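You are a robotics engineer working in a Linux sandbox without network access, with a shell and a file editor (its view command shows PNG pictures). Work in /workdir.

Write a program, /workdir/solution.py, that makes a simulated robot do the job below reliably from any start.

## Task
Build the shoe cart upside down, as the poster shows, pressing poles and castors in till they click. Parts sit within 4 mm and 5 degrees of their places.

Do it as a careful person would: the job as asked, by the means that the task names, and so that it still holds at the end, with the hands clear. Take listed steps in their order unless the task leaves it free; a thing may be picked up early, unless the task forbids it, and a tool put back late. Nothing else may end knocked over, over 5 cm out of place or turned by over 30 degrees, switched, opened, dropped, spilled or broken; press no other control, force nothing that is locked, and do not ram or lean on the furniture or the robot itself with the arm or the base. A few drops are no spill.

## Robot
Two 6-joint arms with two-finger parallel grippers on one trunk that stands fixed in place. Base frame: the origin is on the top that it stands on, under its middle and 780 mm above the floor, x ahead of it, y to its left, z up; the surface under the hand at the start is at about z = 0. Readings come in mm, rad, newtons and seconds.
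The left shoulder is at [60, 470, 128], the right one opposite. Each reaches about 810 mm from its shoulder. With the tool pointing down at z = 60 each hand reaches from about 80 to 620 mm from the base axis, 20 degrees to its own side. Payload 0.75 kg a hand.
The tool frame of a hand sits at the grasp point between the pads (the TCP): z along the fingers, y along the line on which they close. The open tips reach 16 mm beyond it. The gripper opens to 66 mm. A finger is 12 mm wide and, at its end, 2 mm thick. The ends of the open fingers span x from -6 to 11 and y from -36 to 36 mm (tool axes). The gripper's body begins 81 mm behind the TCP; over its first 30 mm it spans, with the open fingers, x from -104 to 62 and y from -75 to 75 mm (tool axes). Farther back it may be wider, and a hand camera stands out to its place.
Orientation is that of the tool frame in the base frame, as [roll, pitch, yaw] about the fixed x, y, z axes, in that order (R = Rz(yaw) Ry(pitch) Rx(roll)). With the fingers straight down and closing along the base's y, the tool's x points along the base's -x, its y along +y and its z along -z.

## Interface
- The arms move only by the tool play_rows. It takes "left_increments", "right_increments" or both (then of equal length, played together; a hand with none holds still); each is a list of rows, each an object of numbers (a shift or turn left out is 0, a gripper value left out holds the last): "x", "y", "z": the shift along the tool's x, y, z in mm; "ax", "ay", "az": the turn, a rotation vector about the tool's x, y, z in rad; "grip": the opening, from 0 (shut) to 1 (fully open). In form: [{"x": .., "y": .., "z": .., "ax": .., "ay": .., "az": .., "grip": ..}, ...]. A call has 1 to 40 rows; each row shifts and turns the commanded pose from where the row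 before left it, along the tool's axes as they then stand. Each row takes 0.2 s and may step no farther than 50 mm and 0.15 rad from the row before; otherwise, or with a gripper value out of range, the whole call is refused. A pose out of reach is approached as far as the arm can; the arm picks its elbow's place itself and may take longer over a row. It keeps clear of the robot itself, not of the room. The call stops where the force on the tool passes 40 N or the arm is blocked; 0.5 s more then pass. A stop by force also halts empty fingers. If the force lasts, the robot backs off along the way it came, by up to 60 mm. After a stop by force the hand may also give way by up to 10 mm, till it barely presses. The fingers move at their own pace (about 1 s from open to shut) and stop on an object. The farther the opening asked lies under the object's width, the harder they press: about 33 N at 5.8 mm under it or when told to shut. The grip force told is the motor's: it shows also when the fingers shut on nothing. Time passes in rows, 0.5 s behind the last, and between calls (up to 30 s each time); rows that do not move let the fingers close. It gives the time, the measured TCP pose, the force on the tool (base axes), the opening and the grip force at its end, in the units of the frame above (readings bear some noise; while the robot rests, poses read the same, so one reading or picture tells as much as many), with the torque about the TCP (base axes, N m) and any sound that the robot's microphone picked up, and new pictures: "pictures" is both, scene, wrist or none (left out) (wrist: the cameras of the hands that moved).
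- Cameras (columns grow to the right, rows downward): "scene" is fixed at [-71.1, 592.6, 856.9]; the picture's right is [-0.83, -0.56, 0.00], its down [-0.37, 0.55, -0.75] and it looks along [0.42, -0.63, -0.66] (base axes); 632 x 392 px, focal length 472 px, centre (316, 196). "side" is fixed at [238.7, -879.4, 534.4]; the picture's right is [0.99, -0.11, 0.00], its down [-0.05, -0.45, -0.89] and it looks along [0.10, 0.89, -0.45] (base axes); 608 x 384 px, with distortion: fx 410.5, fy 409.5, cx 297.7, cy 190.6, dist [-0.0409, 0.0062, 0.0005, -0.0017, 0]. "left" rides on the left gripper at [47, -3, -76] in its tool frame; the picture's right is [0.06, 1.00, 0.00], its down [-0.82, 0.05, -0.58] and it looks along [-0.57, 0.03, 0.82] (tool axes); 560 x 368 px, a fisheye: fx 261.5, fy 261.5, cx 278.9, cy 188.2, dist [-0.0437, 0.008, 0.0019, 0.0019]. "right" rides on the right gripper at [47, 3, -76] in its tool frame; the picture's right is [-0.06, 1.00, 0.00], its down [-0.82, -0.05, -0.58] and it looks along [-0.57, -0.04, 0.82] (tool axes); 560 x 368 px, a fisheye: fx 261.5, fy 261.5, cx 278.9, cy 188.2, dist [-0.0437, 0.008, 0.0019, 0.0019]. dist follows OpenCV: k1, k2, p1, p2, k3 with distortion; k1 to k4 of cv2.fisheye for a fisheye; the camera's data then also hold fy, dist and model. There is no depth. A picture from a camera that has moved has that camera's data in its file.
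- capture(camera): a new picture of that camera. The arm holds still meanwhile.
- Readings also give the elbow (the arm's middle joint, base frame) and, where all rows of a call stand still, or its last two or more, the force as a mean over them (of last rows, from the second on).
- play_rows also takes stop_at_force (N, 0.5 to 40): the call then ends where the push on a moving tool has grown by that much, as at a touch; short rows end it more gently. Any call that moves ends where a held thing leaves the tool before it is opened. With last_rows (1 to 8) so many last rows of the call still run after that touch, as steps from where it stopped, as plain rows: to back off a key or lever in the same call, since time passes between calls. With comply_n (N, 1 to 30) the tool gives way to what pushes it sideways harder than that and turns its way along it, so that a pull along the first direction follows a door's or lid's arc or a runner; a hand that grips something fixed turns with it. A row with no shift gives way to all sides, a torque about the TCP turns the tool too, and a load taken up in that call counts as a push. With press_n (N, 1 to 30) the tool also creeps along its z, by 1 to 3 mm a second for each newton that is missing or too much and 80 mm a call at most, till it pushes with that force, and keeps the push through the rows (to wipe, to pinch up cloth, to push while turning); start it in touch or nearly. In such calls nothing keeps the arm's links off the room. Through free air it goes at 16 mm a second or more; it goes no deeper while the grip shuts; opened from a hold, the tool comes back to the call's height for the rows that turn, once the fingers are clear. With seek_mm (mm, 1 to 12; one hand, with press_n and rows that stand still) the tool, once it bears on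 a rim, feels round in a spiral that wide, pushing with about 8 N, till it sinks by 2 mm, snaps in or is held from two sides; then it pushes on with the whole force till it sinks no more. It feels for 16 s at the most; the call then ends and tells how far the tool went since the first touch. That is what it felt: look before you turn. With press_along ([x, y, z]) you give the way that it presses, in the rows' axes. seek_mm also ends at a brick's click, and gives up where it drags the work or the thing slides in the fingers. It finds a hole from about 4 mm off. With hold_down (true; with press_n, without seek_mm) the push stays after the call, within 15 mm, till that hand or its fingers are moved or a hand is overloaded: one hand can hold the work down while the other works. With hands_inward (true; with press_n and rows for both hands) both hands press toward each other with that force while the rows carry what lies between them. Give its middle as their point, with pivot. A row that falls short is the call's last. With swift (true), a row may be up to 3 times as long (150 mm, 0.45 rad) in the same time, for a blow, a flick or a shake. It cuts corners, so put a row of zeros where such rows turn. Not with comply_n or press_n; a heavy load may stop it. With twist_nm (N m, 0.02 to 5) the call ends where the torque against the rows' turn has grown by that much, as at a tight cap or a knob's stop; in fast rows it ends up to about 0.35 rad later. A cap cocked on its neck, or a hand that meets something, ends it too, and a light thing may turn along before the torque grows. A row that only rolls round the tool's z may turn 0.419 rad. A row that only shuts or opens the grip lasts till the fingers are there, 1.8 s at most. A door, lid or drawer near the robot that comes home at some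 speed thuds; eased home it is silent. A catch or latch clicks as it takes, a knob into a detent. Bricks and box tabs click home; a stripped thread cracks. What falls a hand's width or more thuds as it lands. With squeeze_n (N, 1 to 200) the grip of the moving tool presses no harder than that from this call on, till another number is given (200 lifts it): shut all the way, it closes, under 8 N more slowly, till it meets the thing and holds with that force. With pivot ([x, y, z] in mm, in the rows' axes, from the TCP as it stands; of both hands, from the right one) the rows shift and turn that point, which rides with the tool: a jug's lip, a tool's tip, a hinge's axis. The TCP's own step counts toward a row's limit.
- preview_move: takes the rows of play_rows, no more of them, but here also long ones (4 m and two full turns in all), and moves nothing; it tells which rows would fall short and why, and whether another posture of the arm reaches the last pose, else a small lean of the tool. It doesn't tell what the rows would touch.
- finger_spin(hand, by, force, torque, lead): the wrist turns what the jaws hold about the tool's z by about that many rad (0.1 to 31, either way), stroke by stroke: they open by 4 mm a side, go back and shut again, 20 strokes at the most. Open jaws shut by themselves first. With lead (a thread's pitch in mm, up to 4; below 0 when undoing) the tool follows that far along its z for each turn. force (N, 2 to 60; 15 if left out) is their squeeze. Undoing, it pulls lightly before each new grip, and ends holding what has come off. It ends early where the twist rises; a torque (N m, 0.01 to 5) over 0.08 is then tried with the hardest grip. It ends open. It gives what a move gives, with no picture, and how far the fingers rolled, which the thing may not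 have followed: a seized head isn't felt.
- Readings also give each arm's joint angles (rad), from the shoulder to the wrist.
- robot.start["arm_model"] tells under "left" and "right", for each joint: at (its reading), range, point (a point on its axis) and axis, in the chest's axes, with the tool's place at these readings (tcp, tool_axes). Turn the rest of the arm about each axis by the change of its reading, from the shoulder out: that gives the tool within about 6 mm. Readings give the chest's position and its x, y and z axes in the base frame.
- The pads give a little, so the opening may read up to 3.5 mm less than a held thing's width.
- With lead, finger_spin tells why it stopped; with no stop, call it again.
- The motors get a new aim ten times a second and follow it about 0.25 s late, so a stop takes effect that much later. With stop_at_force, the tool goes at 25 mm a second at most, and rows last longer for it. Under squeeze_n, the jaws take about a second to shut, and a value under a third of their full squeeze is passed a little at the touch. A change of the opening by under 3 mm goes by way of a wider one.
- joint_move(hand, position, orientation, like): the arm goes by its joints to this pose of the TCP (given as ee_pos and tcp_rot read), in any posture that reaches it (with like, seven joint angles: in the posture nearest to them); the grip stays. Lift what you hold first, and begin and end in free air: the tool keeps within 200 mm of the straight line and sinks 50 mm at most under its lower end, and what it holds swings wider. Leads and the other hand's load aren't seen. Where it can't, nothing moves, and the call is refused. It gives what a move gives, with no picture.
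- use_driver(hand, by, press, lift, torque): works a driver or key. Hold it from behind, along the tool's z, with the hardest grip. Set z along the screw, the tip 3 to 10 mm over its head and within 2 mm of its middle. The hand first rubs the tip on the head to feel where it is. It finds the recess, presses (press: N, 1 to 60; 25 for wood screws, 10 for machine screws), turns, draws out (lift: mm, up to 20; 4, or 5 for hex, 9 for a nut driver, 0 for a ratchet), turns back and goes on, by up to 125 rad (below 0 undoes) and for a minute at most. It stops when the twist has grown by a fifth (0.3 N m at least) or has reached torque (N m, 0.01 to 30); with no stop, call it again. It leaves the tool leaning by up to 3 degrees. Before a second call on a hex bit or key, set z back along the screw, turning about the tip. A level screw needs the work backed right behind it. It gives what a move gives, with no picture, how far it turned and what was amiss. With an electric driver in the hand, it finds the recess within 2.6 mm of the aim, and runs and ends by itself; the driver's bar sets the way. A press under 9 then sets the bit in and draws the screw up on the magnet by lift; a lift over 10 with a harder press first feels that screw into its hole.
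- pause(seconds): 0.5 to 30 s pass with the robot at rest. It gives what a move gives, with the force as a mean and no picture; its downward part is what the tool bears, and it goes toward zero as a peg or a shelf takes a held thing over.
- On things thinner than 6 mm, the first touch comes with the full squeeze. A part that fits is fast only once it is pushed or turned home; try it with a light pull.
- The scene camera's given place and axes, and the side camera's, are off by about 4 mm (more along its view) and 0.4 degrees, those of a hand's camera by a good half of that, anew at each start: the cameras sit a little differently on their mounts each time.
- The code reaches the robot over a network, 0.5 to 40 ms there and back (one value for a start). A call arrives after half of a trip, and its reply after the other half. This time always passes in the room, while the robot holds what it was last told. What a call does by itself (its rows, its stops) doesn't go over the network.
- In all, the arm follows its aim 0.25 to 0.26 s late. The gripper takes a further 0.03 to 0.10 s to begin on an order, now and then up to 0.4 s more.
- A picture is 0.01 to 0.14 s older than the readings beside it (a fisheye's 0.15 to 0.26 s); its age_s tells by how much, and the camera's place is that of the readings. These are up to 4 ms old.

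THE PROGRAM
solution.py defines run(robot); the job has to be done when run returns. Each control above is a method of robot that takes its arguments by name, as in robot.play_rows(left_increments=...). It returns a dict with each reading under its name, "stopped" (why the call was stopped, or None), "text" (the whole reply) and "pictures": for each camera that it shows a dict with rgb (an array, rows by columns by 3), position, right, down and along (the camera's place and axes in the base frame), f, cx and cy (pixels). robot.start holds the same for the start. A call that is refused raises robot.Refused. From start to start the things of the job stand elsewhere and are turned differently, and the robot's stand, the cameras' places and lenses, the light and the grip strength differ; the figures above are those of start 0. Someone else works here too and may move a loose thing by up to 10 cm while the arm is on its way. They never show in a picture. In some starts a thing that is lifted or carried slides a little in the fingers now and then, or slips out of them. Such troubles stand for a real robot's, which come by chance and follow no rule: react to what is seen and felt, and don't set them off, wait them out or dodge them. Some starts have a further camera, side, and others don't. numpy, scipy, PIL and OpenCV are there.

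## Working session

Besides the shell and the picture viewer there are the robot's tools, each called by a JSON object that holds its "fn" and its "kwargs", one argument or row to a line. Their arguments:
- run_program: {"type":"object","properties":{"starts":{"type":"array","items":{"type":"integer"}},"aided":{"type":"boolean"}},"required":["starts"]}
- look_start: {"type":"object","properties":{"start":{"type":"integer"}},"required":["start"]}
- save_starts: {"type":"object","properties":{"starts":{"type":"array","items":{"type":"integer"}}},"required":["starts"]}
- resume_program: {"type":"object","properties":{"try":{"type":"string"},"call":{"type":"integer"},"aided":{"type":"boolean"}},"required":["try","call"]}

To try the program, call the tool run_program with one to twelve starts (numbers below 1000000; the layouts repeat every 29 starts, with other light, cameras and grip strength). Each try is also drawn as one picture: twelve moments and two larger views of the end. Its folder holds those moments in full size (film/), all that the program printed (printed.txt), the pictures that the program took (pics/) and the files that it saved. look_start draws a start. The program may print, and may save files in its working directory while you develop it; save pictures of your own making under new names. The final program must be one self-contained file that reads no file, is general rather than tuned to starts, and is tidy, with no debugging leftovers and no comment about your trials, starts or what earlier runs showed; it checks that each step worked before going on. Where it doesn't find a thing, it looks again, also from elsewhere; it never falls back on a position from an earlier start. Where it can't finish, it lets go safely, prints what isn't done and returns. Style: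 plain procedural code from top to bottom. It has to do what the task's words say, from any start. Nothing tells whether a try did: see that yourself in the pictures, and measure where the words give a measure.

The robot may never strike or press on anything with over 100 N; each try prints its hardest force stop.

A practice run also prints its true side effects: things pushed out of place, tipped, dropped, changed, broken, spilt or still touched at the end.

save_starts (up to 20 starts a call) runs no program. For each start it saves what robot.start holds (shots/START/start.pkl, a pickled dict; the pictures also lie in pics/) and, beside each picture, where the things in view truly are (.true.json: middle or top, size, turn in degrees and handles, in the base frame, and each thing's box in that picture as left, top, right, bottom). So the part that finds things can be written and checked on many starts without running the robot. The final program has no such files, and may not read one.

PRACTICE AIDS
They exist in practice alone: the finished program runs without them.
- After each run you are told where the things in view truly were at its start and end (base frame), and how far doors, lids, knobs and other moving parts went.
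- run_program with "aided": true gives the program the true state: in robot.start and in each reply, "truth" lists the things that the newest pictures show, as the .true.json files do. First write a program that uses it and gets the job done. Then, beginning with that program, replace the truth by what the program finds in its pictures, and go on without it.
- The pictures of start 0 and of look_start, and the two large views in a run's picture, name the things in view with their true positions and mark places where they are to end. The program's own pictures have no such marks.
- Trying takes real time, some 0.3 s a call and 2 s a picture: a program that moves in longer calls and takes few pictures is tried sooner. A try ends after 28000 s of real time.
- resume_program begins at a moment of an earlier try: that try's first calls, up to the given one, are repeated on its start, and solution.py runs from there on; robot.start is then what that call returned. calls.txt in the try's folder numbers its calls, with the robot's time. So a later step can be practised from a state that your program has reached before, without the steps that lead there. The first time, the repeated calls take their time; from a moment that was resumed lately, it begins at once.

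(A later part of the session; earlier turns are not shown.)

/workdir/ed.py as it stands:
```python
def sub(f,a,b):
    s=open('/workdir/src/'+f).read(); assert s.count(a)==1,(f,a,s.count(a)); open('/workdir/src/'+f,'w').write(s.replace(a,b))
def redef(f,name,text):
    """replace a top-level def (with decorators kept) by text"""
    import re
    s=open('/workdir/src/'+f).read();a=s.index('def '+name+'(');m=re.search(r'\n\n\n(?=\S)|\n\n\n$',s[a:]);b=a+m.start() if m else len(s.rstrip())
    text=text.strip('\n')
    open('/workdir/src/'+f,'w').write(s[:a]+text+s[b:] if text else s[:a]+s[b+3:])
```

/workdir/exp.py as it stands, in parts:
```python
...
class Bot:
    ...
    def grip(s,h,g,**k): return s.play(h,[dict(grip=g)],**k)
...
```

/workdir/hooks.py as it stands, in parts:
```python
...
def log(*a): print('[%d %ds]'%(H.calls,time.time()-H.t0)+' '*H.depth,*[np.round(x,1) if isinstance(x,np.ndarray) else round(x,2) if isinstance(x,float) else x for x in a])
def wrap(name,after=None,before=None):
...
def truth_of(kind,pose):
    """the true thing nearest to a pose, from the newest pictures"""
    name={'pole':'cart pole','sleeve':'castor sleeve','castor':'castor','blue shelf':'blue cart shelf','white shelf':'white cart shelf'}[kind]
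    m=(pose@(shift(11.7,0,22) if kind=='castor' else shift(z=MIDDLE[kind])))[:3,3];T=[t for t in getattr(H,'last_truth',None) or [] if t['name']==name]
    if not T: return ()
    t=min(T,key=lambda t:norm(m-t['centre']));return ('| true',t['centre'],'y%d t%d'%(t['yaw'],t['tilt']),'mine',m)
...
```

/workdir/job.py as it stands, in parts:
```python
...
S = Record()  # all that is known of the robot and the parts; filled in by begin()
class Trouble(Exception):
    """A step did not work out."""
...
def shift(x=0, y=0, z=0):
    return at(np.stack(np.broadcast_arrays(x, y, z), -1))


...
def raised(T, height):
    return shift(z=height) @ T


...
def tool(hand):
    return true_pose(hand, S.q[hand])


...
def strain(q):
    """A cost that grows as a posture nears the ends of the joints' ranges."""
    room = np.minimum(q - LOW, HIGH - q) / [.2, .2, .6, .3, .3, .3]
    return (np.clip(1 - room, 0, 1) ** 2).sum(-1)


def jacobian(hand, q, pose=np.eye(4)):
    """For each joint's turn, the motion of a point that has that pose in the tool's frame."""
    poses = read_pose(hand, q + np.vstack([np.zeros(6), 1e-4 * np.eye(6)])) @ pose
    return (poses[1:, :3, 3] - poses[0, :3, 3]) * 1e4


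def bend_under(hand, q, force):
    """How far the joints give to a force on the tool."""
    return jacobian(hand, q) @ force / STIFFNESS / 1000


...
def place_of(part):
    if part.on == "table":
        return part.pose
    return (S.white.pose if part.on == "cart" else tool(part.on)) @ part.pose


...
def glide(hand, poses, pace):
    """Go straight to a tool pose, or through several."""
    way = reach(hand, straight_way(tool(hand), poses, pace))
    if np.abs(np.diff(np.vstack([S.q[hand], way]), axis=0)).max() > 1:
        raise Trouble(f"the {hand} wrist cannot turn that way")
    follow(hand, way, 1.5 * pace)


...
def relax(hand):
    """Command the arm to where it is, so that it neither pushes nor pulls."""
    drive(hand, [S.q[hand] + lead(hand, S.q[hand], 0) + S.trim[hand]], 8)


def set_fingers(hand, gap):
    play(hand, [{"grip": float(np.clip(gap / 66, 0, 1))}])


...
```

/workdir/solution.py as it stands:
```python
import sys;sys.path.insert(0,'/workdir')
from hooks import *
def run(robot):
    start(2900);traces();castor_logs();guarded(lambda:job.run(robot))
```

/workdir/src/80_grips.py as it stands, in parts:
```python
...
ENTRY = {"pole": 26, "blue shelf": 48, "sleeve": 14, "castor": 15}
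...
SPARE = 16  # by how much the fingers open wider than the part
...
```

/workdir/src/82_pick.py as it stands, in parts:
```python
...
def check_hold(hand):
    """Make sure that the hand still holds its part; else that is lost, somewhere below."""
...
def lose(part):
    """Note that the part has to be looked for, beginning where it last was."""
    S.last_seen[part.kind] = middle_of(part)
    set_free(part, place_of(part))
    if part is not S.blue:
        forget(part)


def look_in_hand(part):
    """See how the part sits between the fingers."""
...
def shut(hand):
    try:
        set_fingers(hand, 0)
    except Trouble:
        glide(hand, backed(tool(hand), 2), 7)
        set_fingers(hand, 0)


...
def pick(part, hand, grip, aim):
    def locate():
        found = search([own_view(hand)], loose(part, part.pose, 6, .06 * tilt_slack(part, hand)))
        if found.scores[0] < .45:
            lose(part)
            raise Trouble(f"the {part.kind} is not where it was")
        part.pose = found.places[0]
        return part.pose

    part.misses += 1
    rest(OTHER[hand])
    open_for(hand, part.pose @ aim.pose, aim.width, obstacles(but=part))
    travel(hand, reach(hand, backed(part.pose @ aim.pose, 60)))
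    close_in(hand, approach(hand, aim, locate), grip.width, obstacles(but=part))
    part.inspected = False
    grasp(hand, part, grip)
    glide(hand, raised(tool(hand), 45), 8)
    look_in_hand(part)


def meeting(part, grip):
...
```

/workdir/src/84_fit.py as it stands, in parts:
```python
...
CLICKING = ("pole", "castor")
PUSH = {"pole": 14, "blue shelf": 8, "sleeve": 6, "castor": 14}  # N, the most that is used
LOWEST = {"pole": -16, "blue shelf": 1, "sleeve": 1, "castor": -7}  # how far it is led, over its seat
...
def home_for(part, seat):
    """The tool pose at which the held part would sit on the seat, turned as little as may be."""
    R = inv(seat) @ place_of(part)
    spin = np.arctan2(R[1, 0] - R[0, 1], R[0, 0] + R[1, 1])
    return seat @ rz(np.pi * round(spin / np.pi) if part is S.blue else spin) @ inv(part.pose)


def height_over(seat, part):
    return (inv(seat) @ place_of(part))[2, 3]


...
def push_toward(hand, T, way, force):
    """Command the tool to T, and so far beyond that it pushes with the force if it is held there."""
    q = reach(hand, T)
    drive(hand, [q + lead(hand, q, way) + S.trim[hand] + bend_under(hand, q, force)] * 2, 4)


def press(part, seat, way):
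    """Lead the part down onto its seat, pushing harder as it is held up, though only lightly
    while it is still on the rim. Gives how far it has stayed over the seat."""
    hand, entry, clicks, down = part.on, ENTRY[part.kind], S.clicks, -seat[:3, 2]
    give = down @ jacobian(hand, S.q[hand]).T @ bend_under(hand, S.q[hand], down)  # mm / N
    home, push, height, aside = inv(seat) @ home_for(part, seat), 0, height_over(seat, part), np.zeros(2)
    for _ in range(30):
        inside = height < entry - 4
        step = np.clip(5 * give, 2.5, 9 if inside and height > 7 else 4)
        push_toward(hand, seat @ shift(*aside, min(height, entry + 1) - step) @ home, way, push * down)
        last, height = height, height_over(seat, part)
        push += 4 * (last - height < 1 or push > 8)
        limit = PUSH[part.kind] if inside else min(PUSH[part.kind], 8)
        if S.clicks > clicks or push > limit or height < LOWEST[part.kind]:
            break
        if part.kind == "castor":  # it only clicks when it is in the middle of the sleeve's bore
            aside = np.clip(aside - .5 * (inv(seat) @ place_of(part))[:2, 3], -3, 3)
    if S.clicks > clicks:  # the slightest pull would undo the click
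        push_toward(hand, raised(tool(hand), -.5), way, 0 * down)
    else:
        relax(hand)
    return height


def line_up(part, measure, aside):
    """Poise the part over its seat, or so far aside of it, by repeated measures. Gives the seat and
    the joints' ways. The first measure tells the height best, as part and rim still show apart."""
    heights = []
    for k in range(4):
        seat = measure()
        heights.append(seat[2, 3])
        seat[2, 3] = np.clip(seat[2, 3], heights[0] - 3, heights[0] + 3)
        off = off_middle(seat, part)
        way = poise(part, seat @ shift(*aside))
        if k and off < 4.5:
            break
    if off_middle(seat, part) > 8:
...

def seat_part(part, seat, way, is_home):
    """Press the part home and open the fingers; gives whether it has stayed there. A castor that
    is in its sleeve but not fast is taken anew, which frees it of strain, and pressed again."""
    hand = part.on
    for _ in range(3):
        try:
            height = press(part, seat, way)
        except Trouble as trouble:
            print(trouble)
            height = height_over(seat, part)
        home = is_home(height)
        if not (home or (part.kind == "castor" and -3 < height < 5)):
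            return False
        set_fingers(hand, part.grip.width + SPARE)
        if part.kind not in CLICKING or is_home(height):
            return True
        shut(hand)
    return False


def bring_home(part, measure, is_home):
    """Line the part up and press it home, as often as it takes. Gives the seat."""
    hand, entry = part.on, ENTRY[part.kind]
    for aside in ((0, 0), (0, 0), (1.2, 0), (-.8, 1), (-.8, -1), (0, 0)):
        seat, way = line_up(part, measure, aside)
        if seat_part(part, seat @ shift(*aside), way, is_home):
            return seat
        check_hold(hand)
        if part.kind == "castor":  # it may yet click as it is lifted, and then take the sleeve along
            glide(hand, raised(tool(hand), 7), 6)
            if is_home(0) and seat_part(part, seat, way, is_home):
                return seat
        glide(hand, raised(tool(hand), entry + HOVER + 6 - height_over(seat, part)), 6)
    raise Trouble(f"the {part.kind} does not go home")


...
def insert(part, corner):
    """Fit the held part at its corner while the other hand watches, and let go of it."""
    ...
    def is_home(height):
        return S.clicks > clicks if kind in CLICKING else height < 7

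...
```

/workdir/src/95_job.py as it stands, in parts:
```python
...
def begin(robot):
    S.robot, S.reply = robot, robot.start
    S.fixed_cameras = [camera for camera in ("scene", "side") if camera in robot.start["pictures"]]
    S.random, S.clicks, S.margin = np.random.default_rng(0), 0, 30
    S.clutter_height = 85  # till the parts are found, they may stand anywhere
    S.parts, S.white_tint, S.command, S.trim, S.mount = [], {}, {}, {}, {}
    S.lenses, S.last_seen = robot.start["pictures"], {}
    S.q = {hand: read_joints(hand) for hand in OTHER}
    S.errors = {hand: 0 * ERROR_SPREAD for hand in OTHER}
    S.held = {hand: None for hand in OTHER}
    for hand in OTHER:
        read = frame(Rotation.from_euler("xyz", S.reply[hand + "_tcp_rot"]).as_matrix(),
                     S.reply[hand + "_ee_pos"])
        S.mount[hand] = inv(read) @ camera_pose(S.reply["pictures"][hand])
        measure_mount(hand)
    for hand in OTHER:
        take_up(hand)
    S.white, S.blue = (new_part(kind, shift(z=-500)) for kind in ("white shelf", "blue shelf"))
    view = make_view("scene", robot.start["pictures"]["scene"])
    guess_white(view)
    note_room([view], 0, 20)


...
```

View /workdir/v/a.png

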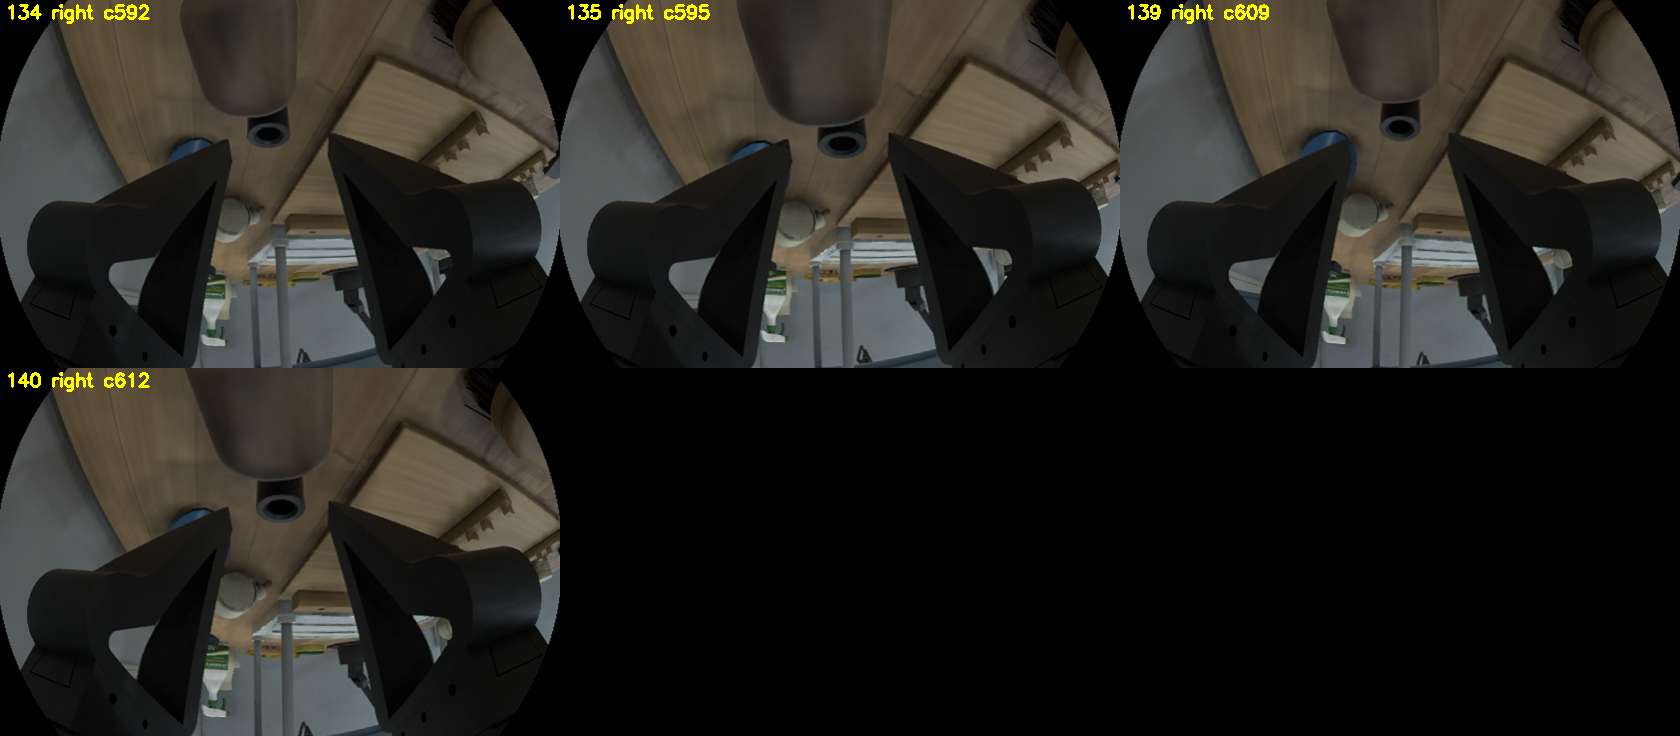

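```bash
cd /workdir && cat src/80_grips.py && grep -n "misses" src/*.py && grep -n "def new_part" -A8 src/*.py && cat ed.py
```

```text
# ---------------------------------------------------------------- ways to hold a part

def grips(kind, centres, angles, depth, width, cost=0, firm=True):
    """Tool poses in a part's frame. A centre's y is the line of closing, its z the way of approach.

    The centre lies depth beyond the TCP. Only a firm grip serves to fit the part.
    """
    poses = [C @ ry(angle * DEG) @ rz(flip) @ shift(x=-3, z=-depth)
             for C, angle, flip in product(np.reshape(centres, (-1, 4, 4)), angles, (0, np.pi))]
    return [Record(pose=T, width=width, cost=cost, firm=firm) for T in poses
            if clearance(balls_at(SHAPES[kind], inv(T)), PALM.blocks) > 10]


def across(heights):
    return shift(z=heights) @ ry(90 * DEG)


def stem_grips(angles, depth, cost):
    """Grips on a castor's stem. It is short, so the hand's camera should see it from the side."""
    some = grips("castor", rz(steps(0, 330, 30) * DEG) @ across(2.5), angles, depth, STEM, cost, False)
    for grip in some:
        grip.cost += 3 * (grip.pose[2, :3] @ (-.37, 0, .93)) ** 2
    return some


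# Across its round, a castor can roll between the pads; from its face, it may roll right out of them.
ROUND = AXLE @ rz(np.array([-120, -105, -135, -90]) * DEG)
STEM = 7  # the width of a castor's stem
GRIPS = {
    "pole": (grips("pole", across(140), (-40, -20, 0, 20, 40), 4, 15)
             + grips("pole", across([105, 175]), (-40, -20, 0, 20, 40), 4, 15, .6)
             + grips("pole", across(140), (-20, 0, 20), 11, 15, 1.2)),
    "sleeve": (grips("sleeve", across(17), (0, 20, 40, 60), 10, 22)
               + grips("sleeve", across(26), (-30, -15, 0, 15, 25, 35, 45, 60), 9, 22, .2)
               + grips("sleeve", across(26), (75, 90), 6, 22, .2)
               + grips("sleeve", shift(z=17) @ rx(90 * DEG), (0,), 9, 34, 2, False)),
    "castor": (grips("castor", shift(3, 0, 46), steps(40, 200, 20), 3, 35)
               + grips("castor", shift(11.7, 0, 46), steps(-150, 30, 20), 5, 35, 1.5, False)
               + grips("castor", shift(11.7, 0, 46), steps(0, 340, 20), 15, 35, 2, False)
               + grips("castor", shift(11.7, 0, 46), steps(80, 220, 20), 23, 35, 3.5, False)
               + grips("castor", ROUND[:2], steps(-120, -60, 15), 5, 43, .6, False)
               + grips("castor", ROUND, steps(60, 120, 15), 5, 43, .6, False)
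               + grips("castor", ROUND[:2], (-140, -40, 40, 140), 5, 43, 2.5, False)
               + grips("castor", ROUND[2:], (40, 140), 5, 43, 2.5, False)
               + grips("castor", ROUND, (-160, -20, 0, 20, 160, 180), 2, 43, 6, False)
               + stem_grips((-13, -25), 8, .8) + stem_grips([-50], 10, 1.1) + stem_grips((-15, -30), 14, 3))}
SPINS, END_OVER_END = rz(steps(0, 345, 15) * DEG), shift(z=34) @ rx(np.pi)
# The turns that leave a part as it was, and those that it may be fitted with.
ALIKE = {"pole": SPINS, "sleeve": np.vstack([SPINS, SPINS @ END_OVER_END]), "castor": SPINS[:1]}
FITTING = {**ALIKE, "castor": SPINS}
# How each may be set down on the table, the steadiest way first.
RESTING = {"pole": [ry(90 * DEG)], "sleeve": [np.eye(4), ry(90 * DEG)],
           "castor": [ry(52 * DEG), rx(90 * DEG), rx(-90 * DEG)]}
# How high in the cart each part's lower end sits, and how far it slides to get there.
SEAT = {"pole": 8, "blue shelf": 268, "sleeve": 302, "castor": 321}
ENTRY = {"pole": 26, "blue shelf": 48, "sleeve": 14, "castor": 15}
HOPELESS = 40  # a cost above that of any way that is possible
SPARE = 16  # by how much the fingers open wider than the part


def column(records, name):
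    return np.array([vars(record)[name] for record in records])


def present_grip(part):
    return Record(pose=inv(part.pose), width=part.grip.width, cost=0, firm=part.grip.firm)


def seat_of(kind, corner):
    return S.white.pose @ shift(*SOCKETS[corner], SEAT[kind])


def tightness(room):
    """The cost of having so little room. The models are roomy, so a slight overlap is a last resort."""
    return np.where(room > -5, 2.5 * np.clip(1 - room / 8, 0, None) ** 2 + 3 * np.clip(-1 - room, 0, None), np.inf)


def way_costs(hand, kind, some_grips, stations, blocks, wider=0):
    """By grip and turn, the cost of passing through tool poses given by station, grip and turn."""
    q, possible = posture(hand, np.array(stations))
    possible = possible.all(0) & (sweep(q, q[0]).max(0) < 300)
    costs, widths = np.full(possible.shape, np.inf), column(some_grips, "width")[:, None] + wider
    holds = inv(column(some_grips, "pose"))
    for width in np.unique(widths[possible.any(1)]):
        i, j = np.nonzero(possible & (widths == width))
        if len(i):
            wide, narrow = (arm_clearance(hand, q[:, i, j], min(width + spare, 66), blocks).min(0)
                            for spare in (SPARE, SPARE / 2))
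            own = tightness(forearm_clearance(hand, q[:, i, j], kind, holds[i]).min(0) - 10)
            costs[i, j] = strain(q[:, i, j]).max(0) + np.minimum(tightness(wide), tightness(narrow) + 1) + own
    return costs + column(some_grips, "cost")[:, None]


def picking_ways(hand, part, more_blocks=(), slants=(0,)):
    """The costs of picking a part up, by grip and turn; the turns, and how much wider the fingers
    must open for each. Where no grip fits, they come at a slant and turn the part as they shut."""
    middle, slants = at(middle_of(part)), np.repeat(slants, len(ALIKE[part.kind])) * DEG
    alike = np.resize(ALIKE[part.kind], (len(slants), 4, 4))
    turns, wider = inv(part.pose) @ middle @ rz(slants) @ inv(middle) @ part.pose @ alike, (40 * abs(slants)).round()
    T = part.pose @ turns @ column(GRIPS[part.kind], "pose")[:, None]
    costs = way_costs(hand, part.kind, GRIPS[part.kind], [T, backed(T, 25), backed(T, 60), raised(T, 45)],
                      [*obstacles(but=part), *more_blocks], wider)
    if costs.min() > 5 and part.kind == "castor" and not slants.any():
        return picking_ways(hand, part, more_blocks, (0, -13, 13, -26, 26))
    return Record(costs=costs + .5 * (1 + T[..., 2, 2]) + wider / 4, turns=turns, wider=wider)


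def fitting_costs(hand, kind, some_grips, corner):
    """Grips are the better the more plainly the hand's own camera sees the part meet its seat."""
    seat, holds = seat_of(kind, corner), column(some_grips, "pose")
    T = seat @ FITTING[kind] @ holds[:, None]
    costs = way_costs(hand, kind, some_grips, [T, backed(T, 45), raised(T, ENTRY[kind] + 30)], obstacles())
    cameras, widths = holds @ S.mount[hand], column(some_grips, "width")
    dip = np.arcsin(unit(cameras[:, :3, 3])[:, 2]) / DEG
    mouth, seen = apply(inv(cameras), grid((-6, 6), (-6, 6), (0, -10, -22))), 0 * dip
    for width in np.unique(widths):
        seen[widths == width] = share_in_view(hand, width, mouth[widths == width])
    usable = column(some_grips, "firm") & (seen > .6)
    return costs + np.where(usable, 6 * (1 - seen) + ((dip - 38) / 40) ** 2, np.inf)[:, None]


def taking_costs(kind, held):
    """By grip and turn, how tightly the other hand's fingers pass those that hold the part."""
    T = inv(held.pose) @ ALIKE[kind] @ column(GRIPS[kind], "pose")[:, None]
    costs, widths = np.full(T.shape[:2], np.inf), column(GRIPS[kind], "width")
    for width in np.unique(widths):
        some = (T[..., 2, 2] < .05) & (widths == width)[:, None]
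        if some.any():
            room = np.min([clearance(balls_at(finger_shape(width + mine), backed(T[some], back)),
                                     finger_shape(held.width + its).blocks, 14)
                           for mine, back, its in ((0, 0, 0), (0, 0, SPARE), (SPARE, 0, 0), (SPARE, 15, 0))], 0)
            costs[some] = np.where(room > 4.5, ((14 - room) / 6) ** 2 + 1.5 * (1 + T[some][:, 2, 2]) ** 2, np.inf)
    return costs + column(GRIPS[kind], "cost")[:, None] + 2.5


@lru_cache(None)
def taking_table(kind):
    return np.array([taking_costs(kind, held).min(1) for held in GRIPS[kind]])


def finishing_costs(kind, corner):
    """By hand and grip, the cost of getting a held part fitted, with up to three hand-overs."""
    costs = {hand: fitting_costs(hand, kind, GRIPS[kind], corner).min(1) for hand in OTHER}
    for _ in range(3):
        costs = {hand: np.minimum(costs[hand], (taking_table(kind) + costs[OTHER[hand]]).min(1))
                 for hand in OTHER}
    return costs


def cheapest_pick(part, ways, onward):
    """The best way to pick a part up and go on with it: its cost, hand and grip, and the hand's aim."""
    hand = min(OTHER, key=lambda hand: (ways[hand].costs + onward[hand][:, None]).min())
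    costs = ways[hand].costs + onward[hand][:, None]
    i, j = np.unravel_index(costs.argmin(), costs.shape)
    grip = GRIPS[part.kind][i]
    aim = Record(pose=ways[hand].turns[j] @ grip.pose, width=grip.width + ways[hand].wider[j])
    return min(costs.min(), HOPELESS), hand, grip, aim


def best_pick(parts, onwards):
    """The part, hand, grip and aim for the first corner that leave good parts for the other corners.
    For each corner, onwards gives the costs of going on with each grip."""
    table = []
    for part in parts:
        ways = {hand: picking_ways(hand, part) for hand in OTHER}
        for way in ways.values():
            way.costs += part.misses * (1 + 2 * S.random.random(way.costs.shape))
        table.append([cheapest_pick(part, ways, onward) for onward in onwards])
    orders = [order for order in permutations(range(len(parts))) if order and table[order[0]][0][0] < HOPELESS]
    if not orders:
        raise Trouble("no part is found that can be picked up")
    first = min(orders, key=lambda order: sum(table[k][n][0] for n, k in enumerate(order)))[0]
    return parts[first], *table[first][0][1:]


src/40_paths.py:10:    part = Record(kind=kind, on="table", pose=pose, corner=None, inspected=False, misses=0)
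src/50_motion.py:129:        misses = (apply(tool(hand), points) - apply(T, points)) @ across
src/50_motion.py:130:        if norm(misses, axis=1).max() < tolerance * (1 + k / 4):
src/80_grips.py:167:            way.costs += part.misses * (1 + 2 * S.random.random(way.costs.shape))
src/82_pick.py:125:    part.misses += 1
src/84_fit.py:252:        hand_over(part, passing + (part.misses - 1) * S.random.random(passing.shape))
src/86_shelf.py:199:        S.blue.misses += 1
src/86_shelf.py:200:        if not S.blue.grip.firm or S.blue.misses % 2 == 0:
src/95_job.py:100:        held.misses += 1
src/95_job.py:101:        if held.misses % 5 and held.kind == kind:
src/95_job.py:103:            return deliver(held, corners[0], onwards[0], held.misses % 5 == 3)
src/40_paths.py:8:def new_part(kind, pose):
src/40_paths.py-9-    """A part's pose is given in the frame of what it is on: the table, the cart or a hand."""
src/40_paths.py-10-    part = Record(kind=kind, on="table", pose=pose, corner=None, inspected=False, misses=0)
src/40_paths.py-11-    S.parts.append(part)
src/40_paths.py-12-    return part
src/40_paths.py-13-
src/40_paths.py-14-
src/40_paths.py-15-def place_of(part):
src/40_paths.py-16-    if part.on == "table":
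def sub(f,a,b):
    s=open('/workdir/src/'+f).read(); assert s.count(a)==1,(f,a,s.count(a)); open('/workdir/src/'+f,'w').write(s.replace(a,b))
def redef(f,name,text):
    """replace a top-level def (with decorators kept) by text"""
    import re
    s=open('/workdir/src/'+f).read();a=s.index('def '+name+'(');m=re.search(r'\n\n\n(?=\S)|\n\n\n$',s[a:]);b=a+m.start() if m else len(s.rstrip())
    text=text.strip('\n')
    open('/workdir/src/'+f,'w').write(s[:a]+text+s[b:] if text else s[:a]+s[b+3:])
```

```bash
cd /workdir && cp -r src src_bak6 && cat > /tmp/e.py <<'EOF'
import sys;sys.path.insert(0,'/workdir')
from ed import *
redef('84_fit.py','press','''
def press(part, seat, way):
    """Lead the part down onto its seat, pushing harder as it is held up, though only lightly
    while it is still on the rim. Gives how far it has stayed over the seat."""
    hand, entry, clicks, down = part.on, ENTRY[part.kind], S.clicks, -seat[:3, 2]
    give = down @ jacobian(hand, S.q[hand]).T @ bend_under(hand, S.q[hand], down)  # mm / N
    home, push, height, aside = inv(seat) @ home_for(part, seat), 0, height_over(seat, part), np.zeros(2)
    for _ in range(30):
        inside = height < entry - 4
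        step = np.clip(5 * give, 2.5, 9 if inside and height > 7 else 4)
        aim = seat @ shift(*aside, min(height, entry + 1) - step) @ home
        push_toward(hand, aim, way, push * down)
        last, height = height, height_over(seat, part)
        if S.clicks > clicks:
            break
        push += 4 * (last - height < 1 or push > 8)
        if push > (PUSH[part.kind] if inside else min(PUSH[part.kind], 8)) or height < LOWEST[part.kind]:
            break
        if part.kind == "castor":  # it only clicks when it is in the middle of the sleeve's bore
            aside = np.clip(aside - .5 * (inv(seat) @ place_of(part))[:2, 3], -3, 3)
    if S.clicks <= clicks:
        relax(hand)
    elif part.kind != "castor":
        push_toward(hand, raised(tool(hand), -.5), way, 0 * down)
    elif push * give > 15:  # a castor is easily prised loose, so it is pushed till it is let go
        push_toward(hand, aim, way, 15 / give * down)
    return height


def ease_up(hand):
    """Lift the hand by some millimetres, however its joints stick."""
    start = tool(hand)
    for rise in (3.5, 6.5, 10):
        if tool(hand)[2, 3] < start[2, 3] + 2.5:
            glide(hand, raised(start, rise), 6)
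''')
redef('84_fit.py','seat_part','''
def seat_part(part, seat, way, is_home):
    """Press the part home and open the fingers; gives whether it has stayed there.

    A castor that is in its sleeve but not fast is pressed again, and every other time it is first
    taken anew to free it of strain. Before that it is lifted off the catch, which could throw it out.
    """
    hand = part.on
    for k in range(5):
        try:
            height = press(part, seat, way)
        except Trouble as trouble:
            print(trouble)
            height = height_over(seat, part)
        if not is_home(height):
            ease_up(hand)
            if part.kind != "castor" or not (is_home(height) or -3 < height < 5):
                return False
            if is_home(height) or k % 2 == 0:  # it may have clicked just now, and lifted the sleeve
                continue
        set_fingers(hand, part.grip.width + SPARE)
        if is_home(height):
            return True
        shut(hand)
        check_hold(hand)
    return False
''')
sub('84_fit.py','''        if part.kind == "castor":  # it may yet click as it is lifted, and then take the sleeve along
            glide(hand, raised(tool(hand), 7), 6)
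            if is_home(0) and seat_part(part, seat, way, is_home):
                return seat
''','')
sub('82_pick.py','''        if found.scores[0] < .45:
            lose(part)
            raise Trouble(f"the {part.kind} is not where it was")
        part.pose = found.places[0]
        return part.pose

    part.misses += 1
''','''        if found.scores[0] < next(least_scores):
            lose(part)
            raise Trouble(f"the {part.kind} is not where it was")
        part.pose = found.places[0]
        return part.pose

    least_scores = iter((.42, .34, .34))
    part.misses += 1
    S.failed_picks += 1
''')
sub('82_pick.py','''    glide(hand, raised(tool(hand), 45), 8)
    look_in_hand(part)
''','''    glide(hand, raised(tool(hand), 45), 8)
    look_in_hand(part)
    S.failed_picks = 0
''')
sub('80_grips.py','way.costs += part.misses * (1','way.costs += max(part.misses, S.failed_picks - 1) * (1')
sub('95_job.py','S.random, S.clicks, S.margin = np.random.default_rng(0), 0, 30','S.random, S.clicks, S.failed_picks, S.margin = np.random.default_rng(0), 0, 0, 30')
EOF
python /tmp/e.py && grep -n "bring_home\|seat_part\|press(" src/*.py && cat src/86_shelf.py
```

```text
src/84_fit.py:104:def press(part, seat, way):
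src/84_fit.py:158:def seat_part(part, seat, way, is_home):
src/84_fit.py:167:            height = press(part, seat, way)
src/84_fit.py:185:def bring_home(part, measure, is_home):
src/84_fit.py:190:        if seat_part(part, seat @ shift(*aside), way, is_home):
src/84_fit.py:245:        seat = bring_home(part, measure, is_home)
src/86_shelf.py:178:    bring_home(S.blue, measure, lambda height: height < 20 and highest_corner(shelf_in_cart(take("right"))) < 25)
# ---------------------------------------------------------------- the blue shelf

# Lying flat, the shelf offers only its low rim, and that grip cannot bear it level. So the left hand
# tips it up by the rim, leans it on the left poles, and then takes it across its thickness.
PINCH = Record(pose=shift(0, -106.5, 16.5) @ rx(12 * DEG) @ ry(np.pi) @ shift(-3.4, 0, -17), width=18, firm=False)
# An edge grip aims at the shelf's middle from a slant, and the hand leans from that aim.
EDGE_GRIPS = [Record(pose=shift(z=12) @ rz(-slant) @ shift(y=-101) @ rx(-90 * DEG) @ ry(lean) @ shift(-3),
                     lean=lean, width=23, firm=True)
              for slant, lean in np.array([(0, 0), (2.5, 0), (5, 0), (5, 5), (5, 10), (5, 15)]) * DEG]
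STEEP, LEANING = 78 * DEG, 75.5 * DEG
LIFT = shift(0, 30, 40)  # takes the leaning shelf off the table and the poles


def tipped(flat, angle):
    """A shelf's pose once it is tipped up about its left lower edge."""
    return flat @ shift(y=115) @ rx(-angle) @ shift(y=-115)


def laid_flat(pose):
    """The level pose from which a shelf is tipped to about that pose."""
    return at((pose @ shift(y=115))[:3, 3] * [1, 1, 0]) @ rz(heading(pose)) @ shift(y=-115)


def tilt_of(pose):
    return np.arccos(min(pose[2, 2], 1))


def find_again(shelf):
    """Look for the blue shelf on the table, or for the cart, from one place after another."""
    top = S.blue if S.blue.on == "cart" else shelf
    for hand, aside in product(OTHER, (0, -80, 80)):
        point = middle_of(top) + [0, aside, 0]
        show = point + grid((-200, 200), (-130, 130), [0])
        view = None if S.held[hand] else look_at(hand, point, 330, (15 if point[2] > 200 else 40, 85), show=show)
        if view and (find_cart if shelf is S.white else find_shelf)(shelf, [held_still(view)]):
            return
    raise Trouble(f"the {shelf.kind} is not found")


def take_shelf(grip, gap):
    """Take the blue shelf with the left hand."""
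    pivot = S.blue.pose @ at(grip.pose[:3, 3])
    shelf = thing([S.blue], pivot, (6, 6, 5, .02, .01, .015) if grip.firm else (5, 6, 3, .012, .008, .015))
    if not grip.firm:
        shelf.bodies = [(GROOVED, shelf.bodies[0][1])]

    def locate():
        view = own_view("left")
        found = search([view], shelf)
        if found.scores[0] < .35:
            lose(S.blue)
            raise Trouble("the blue shelf is not where it was")
        S.blue.pose = found.places[0]
        return S.blue.pose @ shift(z=2 if grip.firm else -2)

    rest("right")
    set_fingers("left", gap)
    travel("left", reach("left", backed(S.blue.pose @ grip.pose, 44 if grip.firm else 60)))
    approach("left", grip, locate)
    grasp("left", S.blue, grip)


def move_by_rim(target, angle):
    """Tip the blue shelf up by its rim to that angle, and take it to the level pose that target() gives."""
    take_shelf(PINCH, 29)
    origin, start, flat = laid_flat(place_of(S.blue)), tilt_of(place_of(S.blue)), target()
    glide("left", tipped(origin, np.linspace(start + 6 * DEG, angle, 12)) @ PINCH.pose, 9)
    check_hold("left")
    lift = 12 if angle == STEEP else 0
    way = [raised(tipped(T, angle), lift) for T in (origin, shift(y=lift) @ flat)] + [raised(tipped(flat, angle), -3)]
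    glide("left", way @ PINCH.pose, 8)
    check_hold("left")


def release_rim(angle):
    """Let the shelf that is held by its rim come to rest at that angle."""
    flat, tilt = laid_flat(place_of(S.blue)), tilt_of(place_of(S.blue))
    if angle == 0:
        glide("left", raised(tipped(flat, np.linspace(tilt, 0, 12)), -2) @ PINCH.pose, 7)
    set_fingers("left", 32)
    set_free(S.blue, tipped(flat, angle))
    withdraw("left", 60)


def uncover_white():
    """Where the blue shelf lies on the white one, lay it beside that."""
    over_white = moved(S.white.pose, block((-178, 178), (-113, 113), (0, 90), 13))
    if S.blue.on == "left":
        release_rim(0)
    if S.last_seen.pop("blue shelf", None) is not None:
        find_again(S.blue)
    if clearance(balls_at(SHAPES["blue shelf"], S.blue.pose), [over_white]) < 0:
        move_by_rim(lambda: laid_flat(S.white.pose) @ shift(-15, 252), 18 * DEG)
        release_rim(0)


def leaning_place():
    """The level pose from which the blue shelf, tipped up, leans on the left poles."""
    touch = (S.white.pose @ shift(0, SOCKETS[0, 1] + 8, 230 * np.sin(LEANING)))[:3, 3]
    return at(touch * [1, 1, 0]) @ rz(heading(S.white.pose)) @ shift(y=230 * np.cos(LEANING) - 115)


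def shelf_seat():
    return S.white.pose @ shift(z=SEAT["blue shelf"])


def turning_way(grip, stops):
    """Tool poses for rows of x, y, z, heading and swing, at none of which the shelf's weight
    turns it between the pads."""
    return at(stops[:, :3]) @ rz(stops[:, 3] * DEG) @ rx((stops[:, 4] + 180) * DEG) @ ry(grip.lean)


def plan_turning():
    """A grip on the leaning shelf's upper edge, and a way to turn it round as it hangs and to
    swing it level over the poles. A first guess is improved by small random changes."""
    blocks = obstacles("left", S.blue)

    def cost(grip, stops):
        start, home = S.blue.pose @ grip.pose, shelf_seat() @ rz(np.pi) @ grip.pose
        way = straight_way(LIFT @ start, [*turning_way(grip, stops), raised(home, ENTRY["blue shelf"] + 44)], 30)
        q = posture("left", np.array([backed(start, 44), start, *way, home, backed(home, 40)]))[0]
        room = min(arm_clearance("left", q, 46, blocks).min() + 20,
                   clearance(balls_at(SHAPES["blue shelf"], way @ inv(grip.pose)), blocks).min())
        beyond = np.maximum(LOW - q, q - HIGH).clip(0).max(1)
        jerk = np.abs(np.diff(q, axis=0)).max() > 1
        return (2 * strain(q).mean() + 100 * (beyond ** 2).sum() + (max(40 - room, 0) / 15) ** 2
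                + HOPELESS * jerk + 3 * grip.lean + (norm(stops - guess) / 250) ** 2)

    stops = guess = np.array([(335, 290, 335, 15, 0), (335, 360, 335, 100, 0), (335, 360, 335, 180, 0),
                              (335, 360, 355, 180, 45), (335, 360, 375, 180, 90)]) + [0, S.white.pose[1, 3], 0, 0, 0]
    grip = min(EDGE_GRIPS, key=lambda grip: cost(grip, stops))
    least = cost(grip, stops)
    for _ in range(400):
        changed = stops + S.random.normal(size=stops.shape) * [12, 12, 8, 6, 0] * (S.random.random((5, 1)) < .4)
        changed[-1, 2] = max(changed[-1, 2], 372)
        least, stops = min((least, stops), (cost(grip, changed), changed), key=lambda pair: pair[0])
    if least > 6:
        raise Trouble("no way to turn the blue shelf")
    return grip, [*turning_way(grip, stops), raised(shelf_seat(), ENTRY["blue shelf"] + 44) @ rz(np.pi) @ grip.pose]


def shelf_in_cart(views):
    """The blue shelf's pose in the cart, as views of both show it."""
    cart = cart_about(shelf_seat(), 8, .02)
    views = [Record(**{**vars(registered(view, cart)[0]), "spread": view.spread}) for view in views]
    shelf = thing([S.blue], place_of(S.blue) @ at(S.blue.grip.pose[:3, 3]), (6, 6, 6, .04, .015, .03))
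    found = search(views, shelf, [cart_about(shelf_seat(), 1e-3, 1e-6)], seeds=5)
    if found.scores.min() < .3:
        raise Trouble("the blue shelf or the poles are not seen")
    return inv(found.places[1]) @ found.places[0]


def highest_corner(pose):
    return apply(pose, np.c_[SOCKETS, np.zeros(4)])[:, 2].max() - SEAT["blue shelf"]


def lower_shelf():
    """Lower the level shelf onto the poles' tips while the right hand watches, and let go."""
    point = (shelf_seat() @ shift(0, -70, 55))[:3, 3]
    show = apply(shelf_seat(), grid((-175, 175), (-105, 105), (20, 80)))
    avoid, eyes = swept(S.blue, home_for(S.blue, shelf_seat())), []

    def measure():
        views = take("right") if eyes else []
        for _ in range(4):
            if len(views) < 2:
                view = look_at("right", point, 240, (-15, 35), [v.pose[:3, 3] for v in views], show, avoid=avoid)
                views += [view] if view else []
        check_hold("left")
        if len(views) < 2:
            raise Trouble("the blue shelf cannot be watched")
        eyes.append(views[-1].pose)
        seen = S.white.pose @ shelf_in_cart(views)
        error = at((tool("left") - seen @ S.blue.grip.pose)[:3, 3])
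        S.blue.pose = inv(tool("left")) @ error @ seen
        return error @ shelf_seat()

    bring_home(S.blue, measure, lambda height: height < 20 and highest_corner(shelf_in_cart(take("right"))) < 25)
    leave(S.blue, shift(z=SEAT["blue shelf"]) @ rz(np.pi))
    if highest_corner(shelf_in_cart(take("right"))) > 4:
        print("the blue shelf is not quite down")


def set_shelf_down():
    """Take the held shelf back the way it has come."""
    if not S.blue.grip.firm:
        return release_rim(0)
    way = np.array(S.blue.way)
    come = norm(untwist(inv(way) @ tool("left")) * [1, 1, 1, 150, 150, 150], axis=1).argmin()
    glide("left", way[come::-1], 10)
    set_fingers("left", 46)
    set_free(S.blue, place_of(S.blue))
    withdraw("left")


def fit_blue_shelf():
    """Get the blue shelf onto the poles, from wherever it is."""
    if S.blue.on == "left":
        S.blue.misses += 1
        if not S.blue.grip.firm or S.blue.misses % 2 == 0:
            set_shelf_down()
    if S.last_seen.pop("blue shelf", None) is not None:
        find_again(S.blue)
    if S.blue.on == "table":
        if tilt_of(S.blue.pose) < 45 * DEG:
            move_by_rim(leaning_place, STEEP)
            release_rim(LEANING)
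        grip, way = plan_turning()
        take_shelf(grip, 46)
        S.blue.way = [tool("left"), LIFT @ tool("left"), *way]
        glide("left", S.blue.way[1:], 12)
        check_hold("left")
    if S.blue.on == "left":
        lower_shelf()
```

```bash
cd /workdir && cat > /tmp/e.py <<'EOF'
import sys;sys.path.insert(0,'/workdir')
from ed import *
sub('84_fit.py','''            ease_up(hand)
            if part.kind != "castor" or not (is_home(height) or -3 < height < 5):
                return False
            if is_home(height) or k % 2 == 0:  # it may have clicked just now, and lifted the sleeve
                continue
        set_fingers(hand, part.grip.width + SPARE)
        if is_home(height):
''','''            if part.kind != "castor":
                return False
            ease_up(hand)
            if not (is_home(height) or -3 < height < 5):
                return False
            if is_home(height) or k % 2 == 0:  # it may have clicked just now, and lifted the sleeve
                continue
        set_fingers(hand, part.grip.width + SPARE)
        if part.kind not in CLICKING or is_home(height):
''')
EOF
python /tmp/e.py && cat >> hooks.py <<'EOF'
    wrap('ease_up',lambda r,h:log('eased up',*truth_of('castor',place_of(S.held[h]))))
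    sf=job.set_fingers
    def fingers(h,gap):
        p=S.held[h];z=tool(h)[:3,3];sf(h,gap)
        if p and p.kind=='castor' and gap>0 and z[2]>340 and abs(z[1])<140 and place_of(p)[2,2]>.95: log('opened; lunge',tool(h)[:3,3]-z,*truth_of('castor',place_of(p)))
    job.set_fingers=fingers
EOF
tail -25 hooks.py; sed -i 's/start(2900)/start(3100)/' solution.py; cat dryall.sh; timeout 200 bash dryall.sh blind 13 8 | tail -8
```

```text
def few_attempts(n):
    f=job.persist;job.persist=lambda attempts,*a:f(min(attempts,n),*a)
def castor_logs():
    import resource
    pt=job.push_toward
    def push(hand,T,way,force):
        pt(hand,T,way,force);p=S.held[hand]
        if p.kind=='castor':
            P=place_of(p);log('   step push %.0f'%norm(force),'gap',opening(hand),'F',np.array(S.reply[hand+'_wrist_force']),*truth_of('castor',P),*truth_of('sleeve',P@shift(z=-19))[:3])
    job.push_toward=push
    pr=job.press;n={}
    def press(p,s,way):
        c=S.clicks;h=pr(p,s,way)
        if p.kind=='castor' and S.clicks==c and h<4:
            k=tuple(open_corners('castor'));n[k]=n.get(k,0)+1;log('NOCLICK',n[k])
        return h
    job.press=press
    wrap('shut',lambda r,h:log('shut',h,opening(h)))
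    wrap('leave',lambda r,*a:log('rss',resource.getrusage(0).ru_maxrss//1000))
    wrap('ease_up',lambda r,h:log('eased up',*truth_of('castor',place_of(S.held[h]))))
    sf=job.set_fingers
    def fingers(h,gap):
        p=S.held[h];z=tool(h)[:3,3];sf(h,gap)
        if p and p.kind=='castor' and gap>0 and z[2]>340 and abs(z[1])<140 and place_of(p)[2,2]>.95: log('opened; lunge',tool(h)[:3,3]-z,*truth_of('castor',place_of(p)))
    job.set_fingers=fingers
mode=$1; shift
printf '%s\n' "$@" | xargs -P2 -I{} timeout 560 python dry.py $mode {}
for s in "$@"; do echo "== $s: $(grep -c hand_over dry/$mode$s/out.txt) hand-overs; $(tail -1 dry/$mode$s/out.txt); miss $(grep ENTER dry/$mode$s/out.txt | sed 's/.*miss \[\([0-9. ]*\)\].*/\1/' | tr '\n' ' ')"; grep -E 'trying|giving|CLOSE|Error|elsewhere|LET GO' dry/$mode$s/out.txt | cut -c1-150| sed 's/CLOSE arm \([a-z]*\).*/CLOSE \1/' | uniq -c; done
== 13: 2 hand-overs; RSS 218; miss 0.9 0.7 0.7 0.7 1.6 1.4 0.9 0.5 5.1 0.7 1.1 1.1 1.2 0.8 5.2 1.1 5.9 1. 0.6 
      1    LET GO sleeve [ 548. -330.    2.]
      1    LET GO castor [ 549. -282.   21.]
== 8: 1 hand-overs; RSS 202; miss 1.4 1.3 0.8 0.8 1.1 1.4 0.5 1.  5.9 0.5 0.7 5.1 0.9 0.2 0.8 0.9 5. 0.6 0.5 
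      1    LET GO sleeve [ 116. -267.    2.]
```

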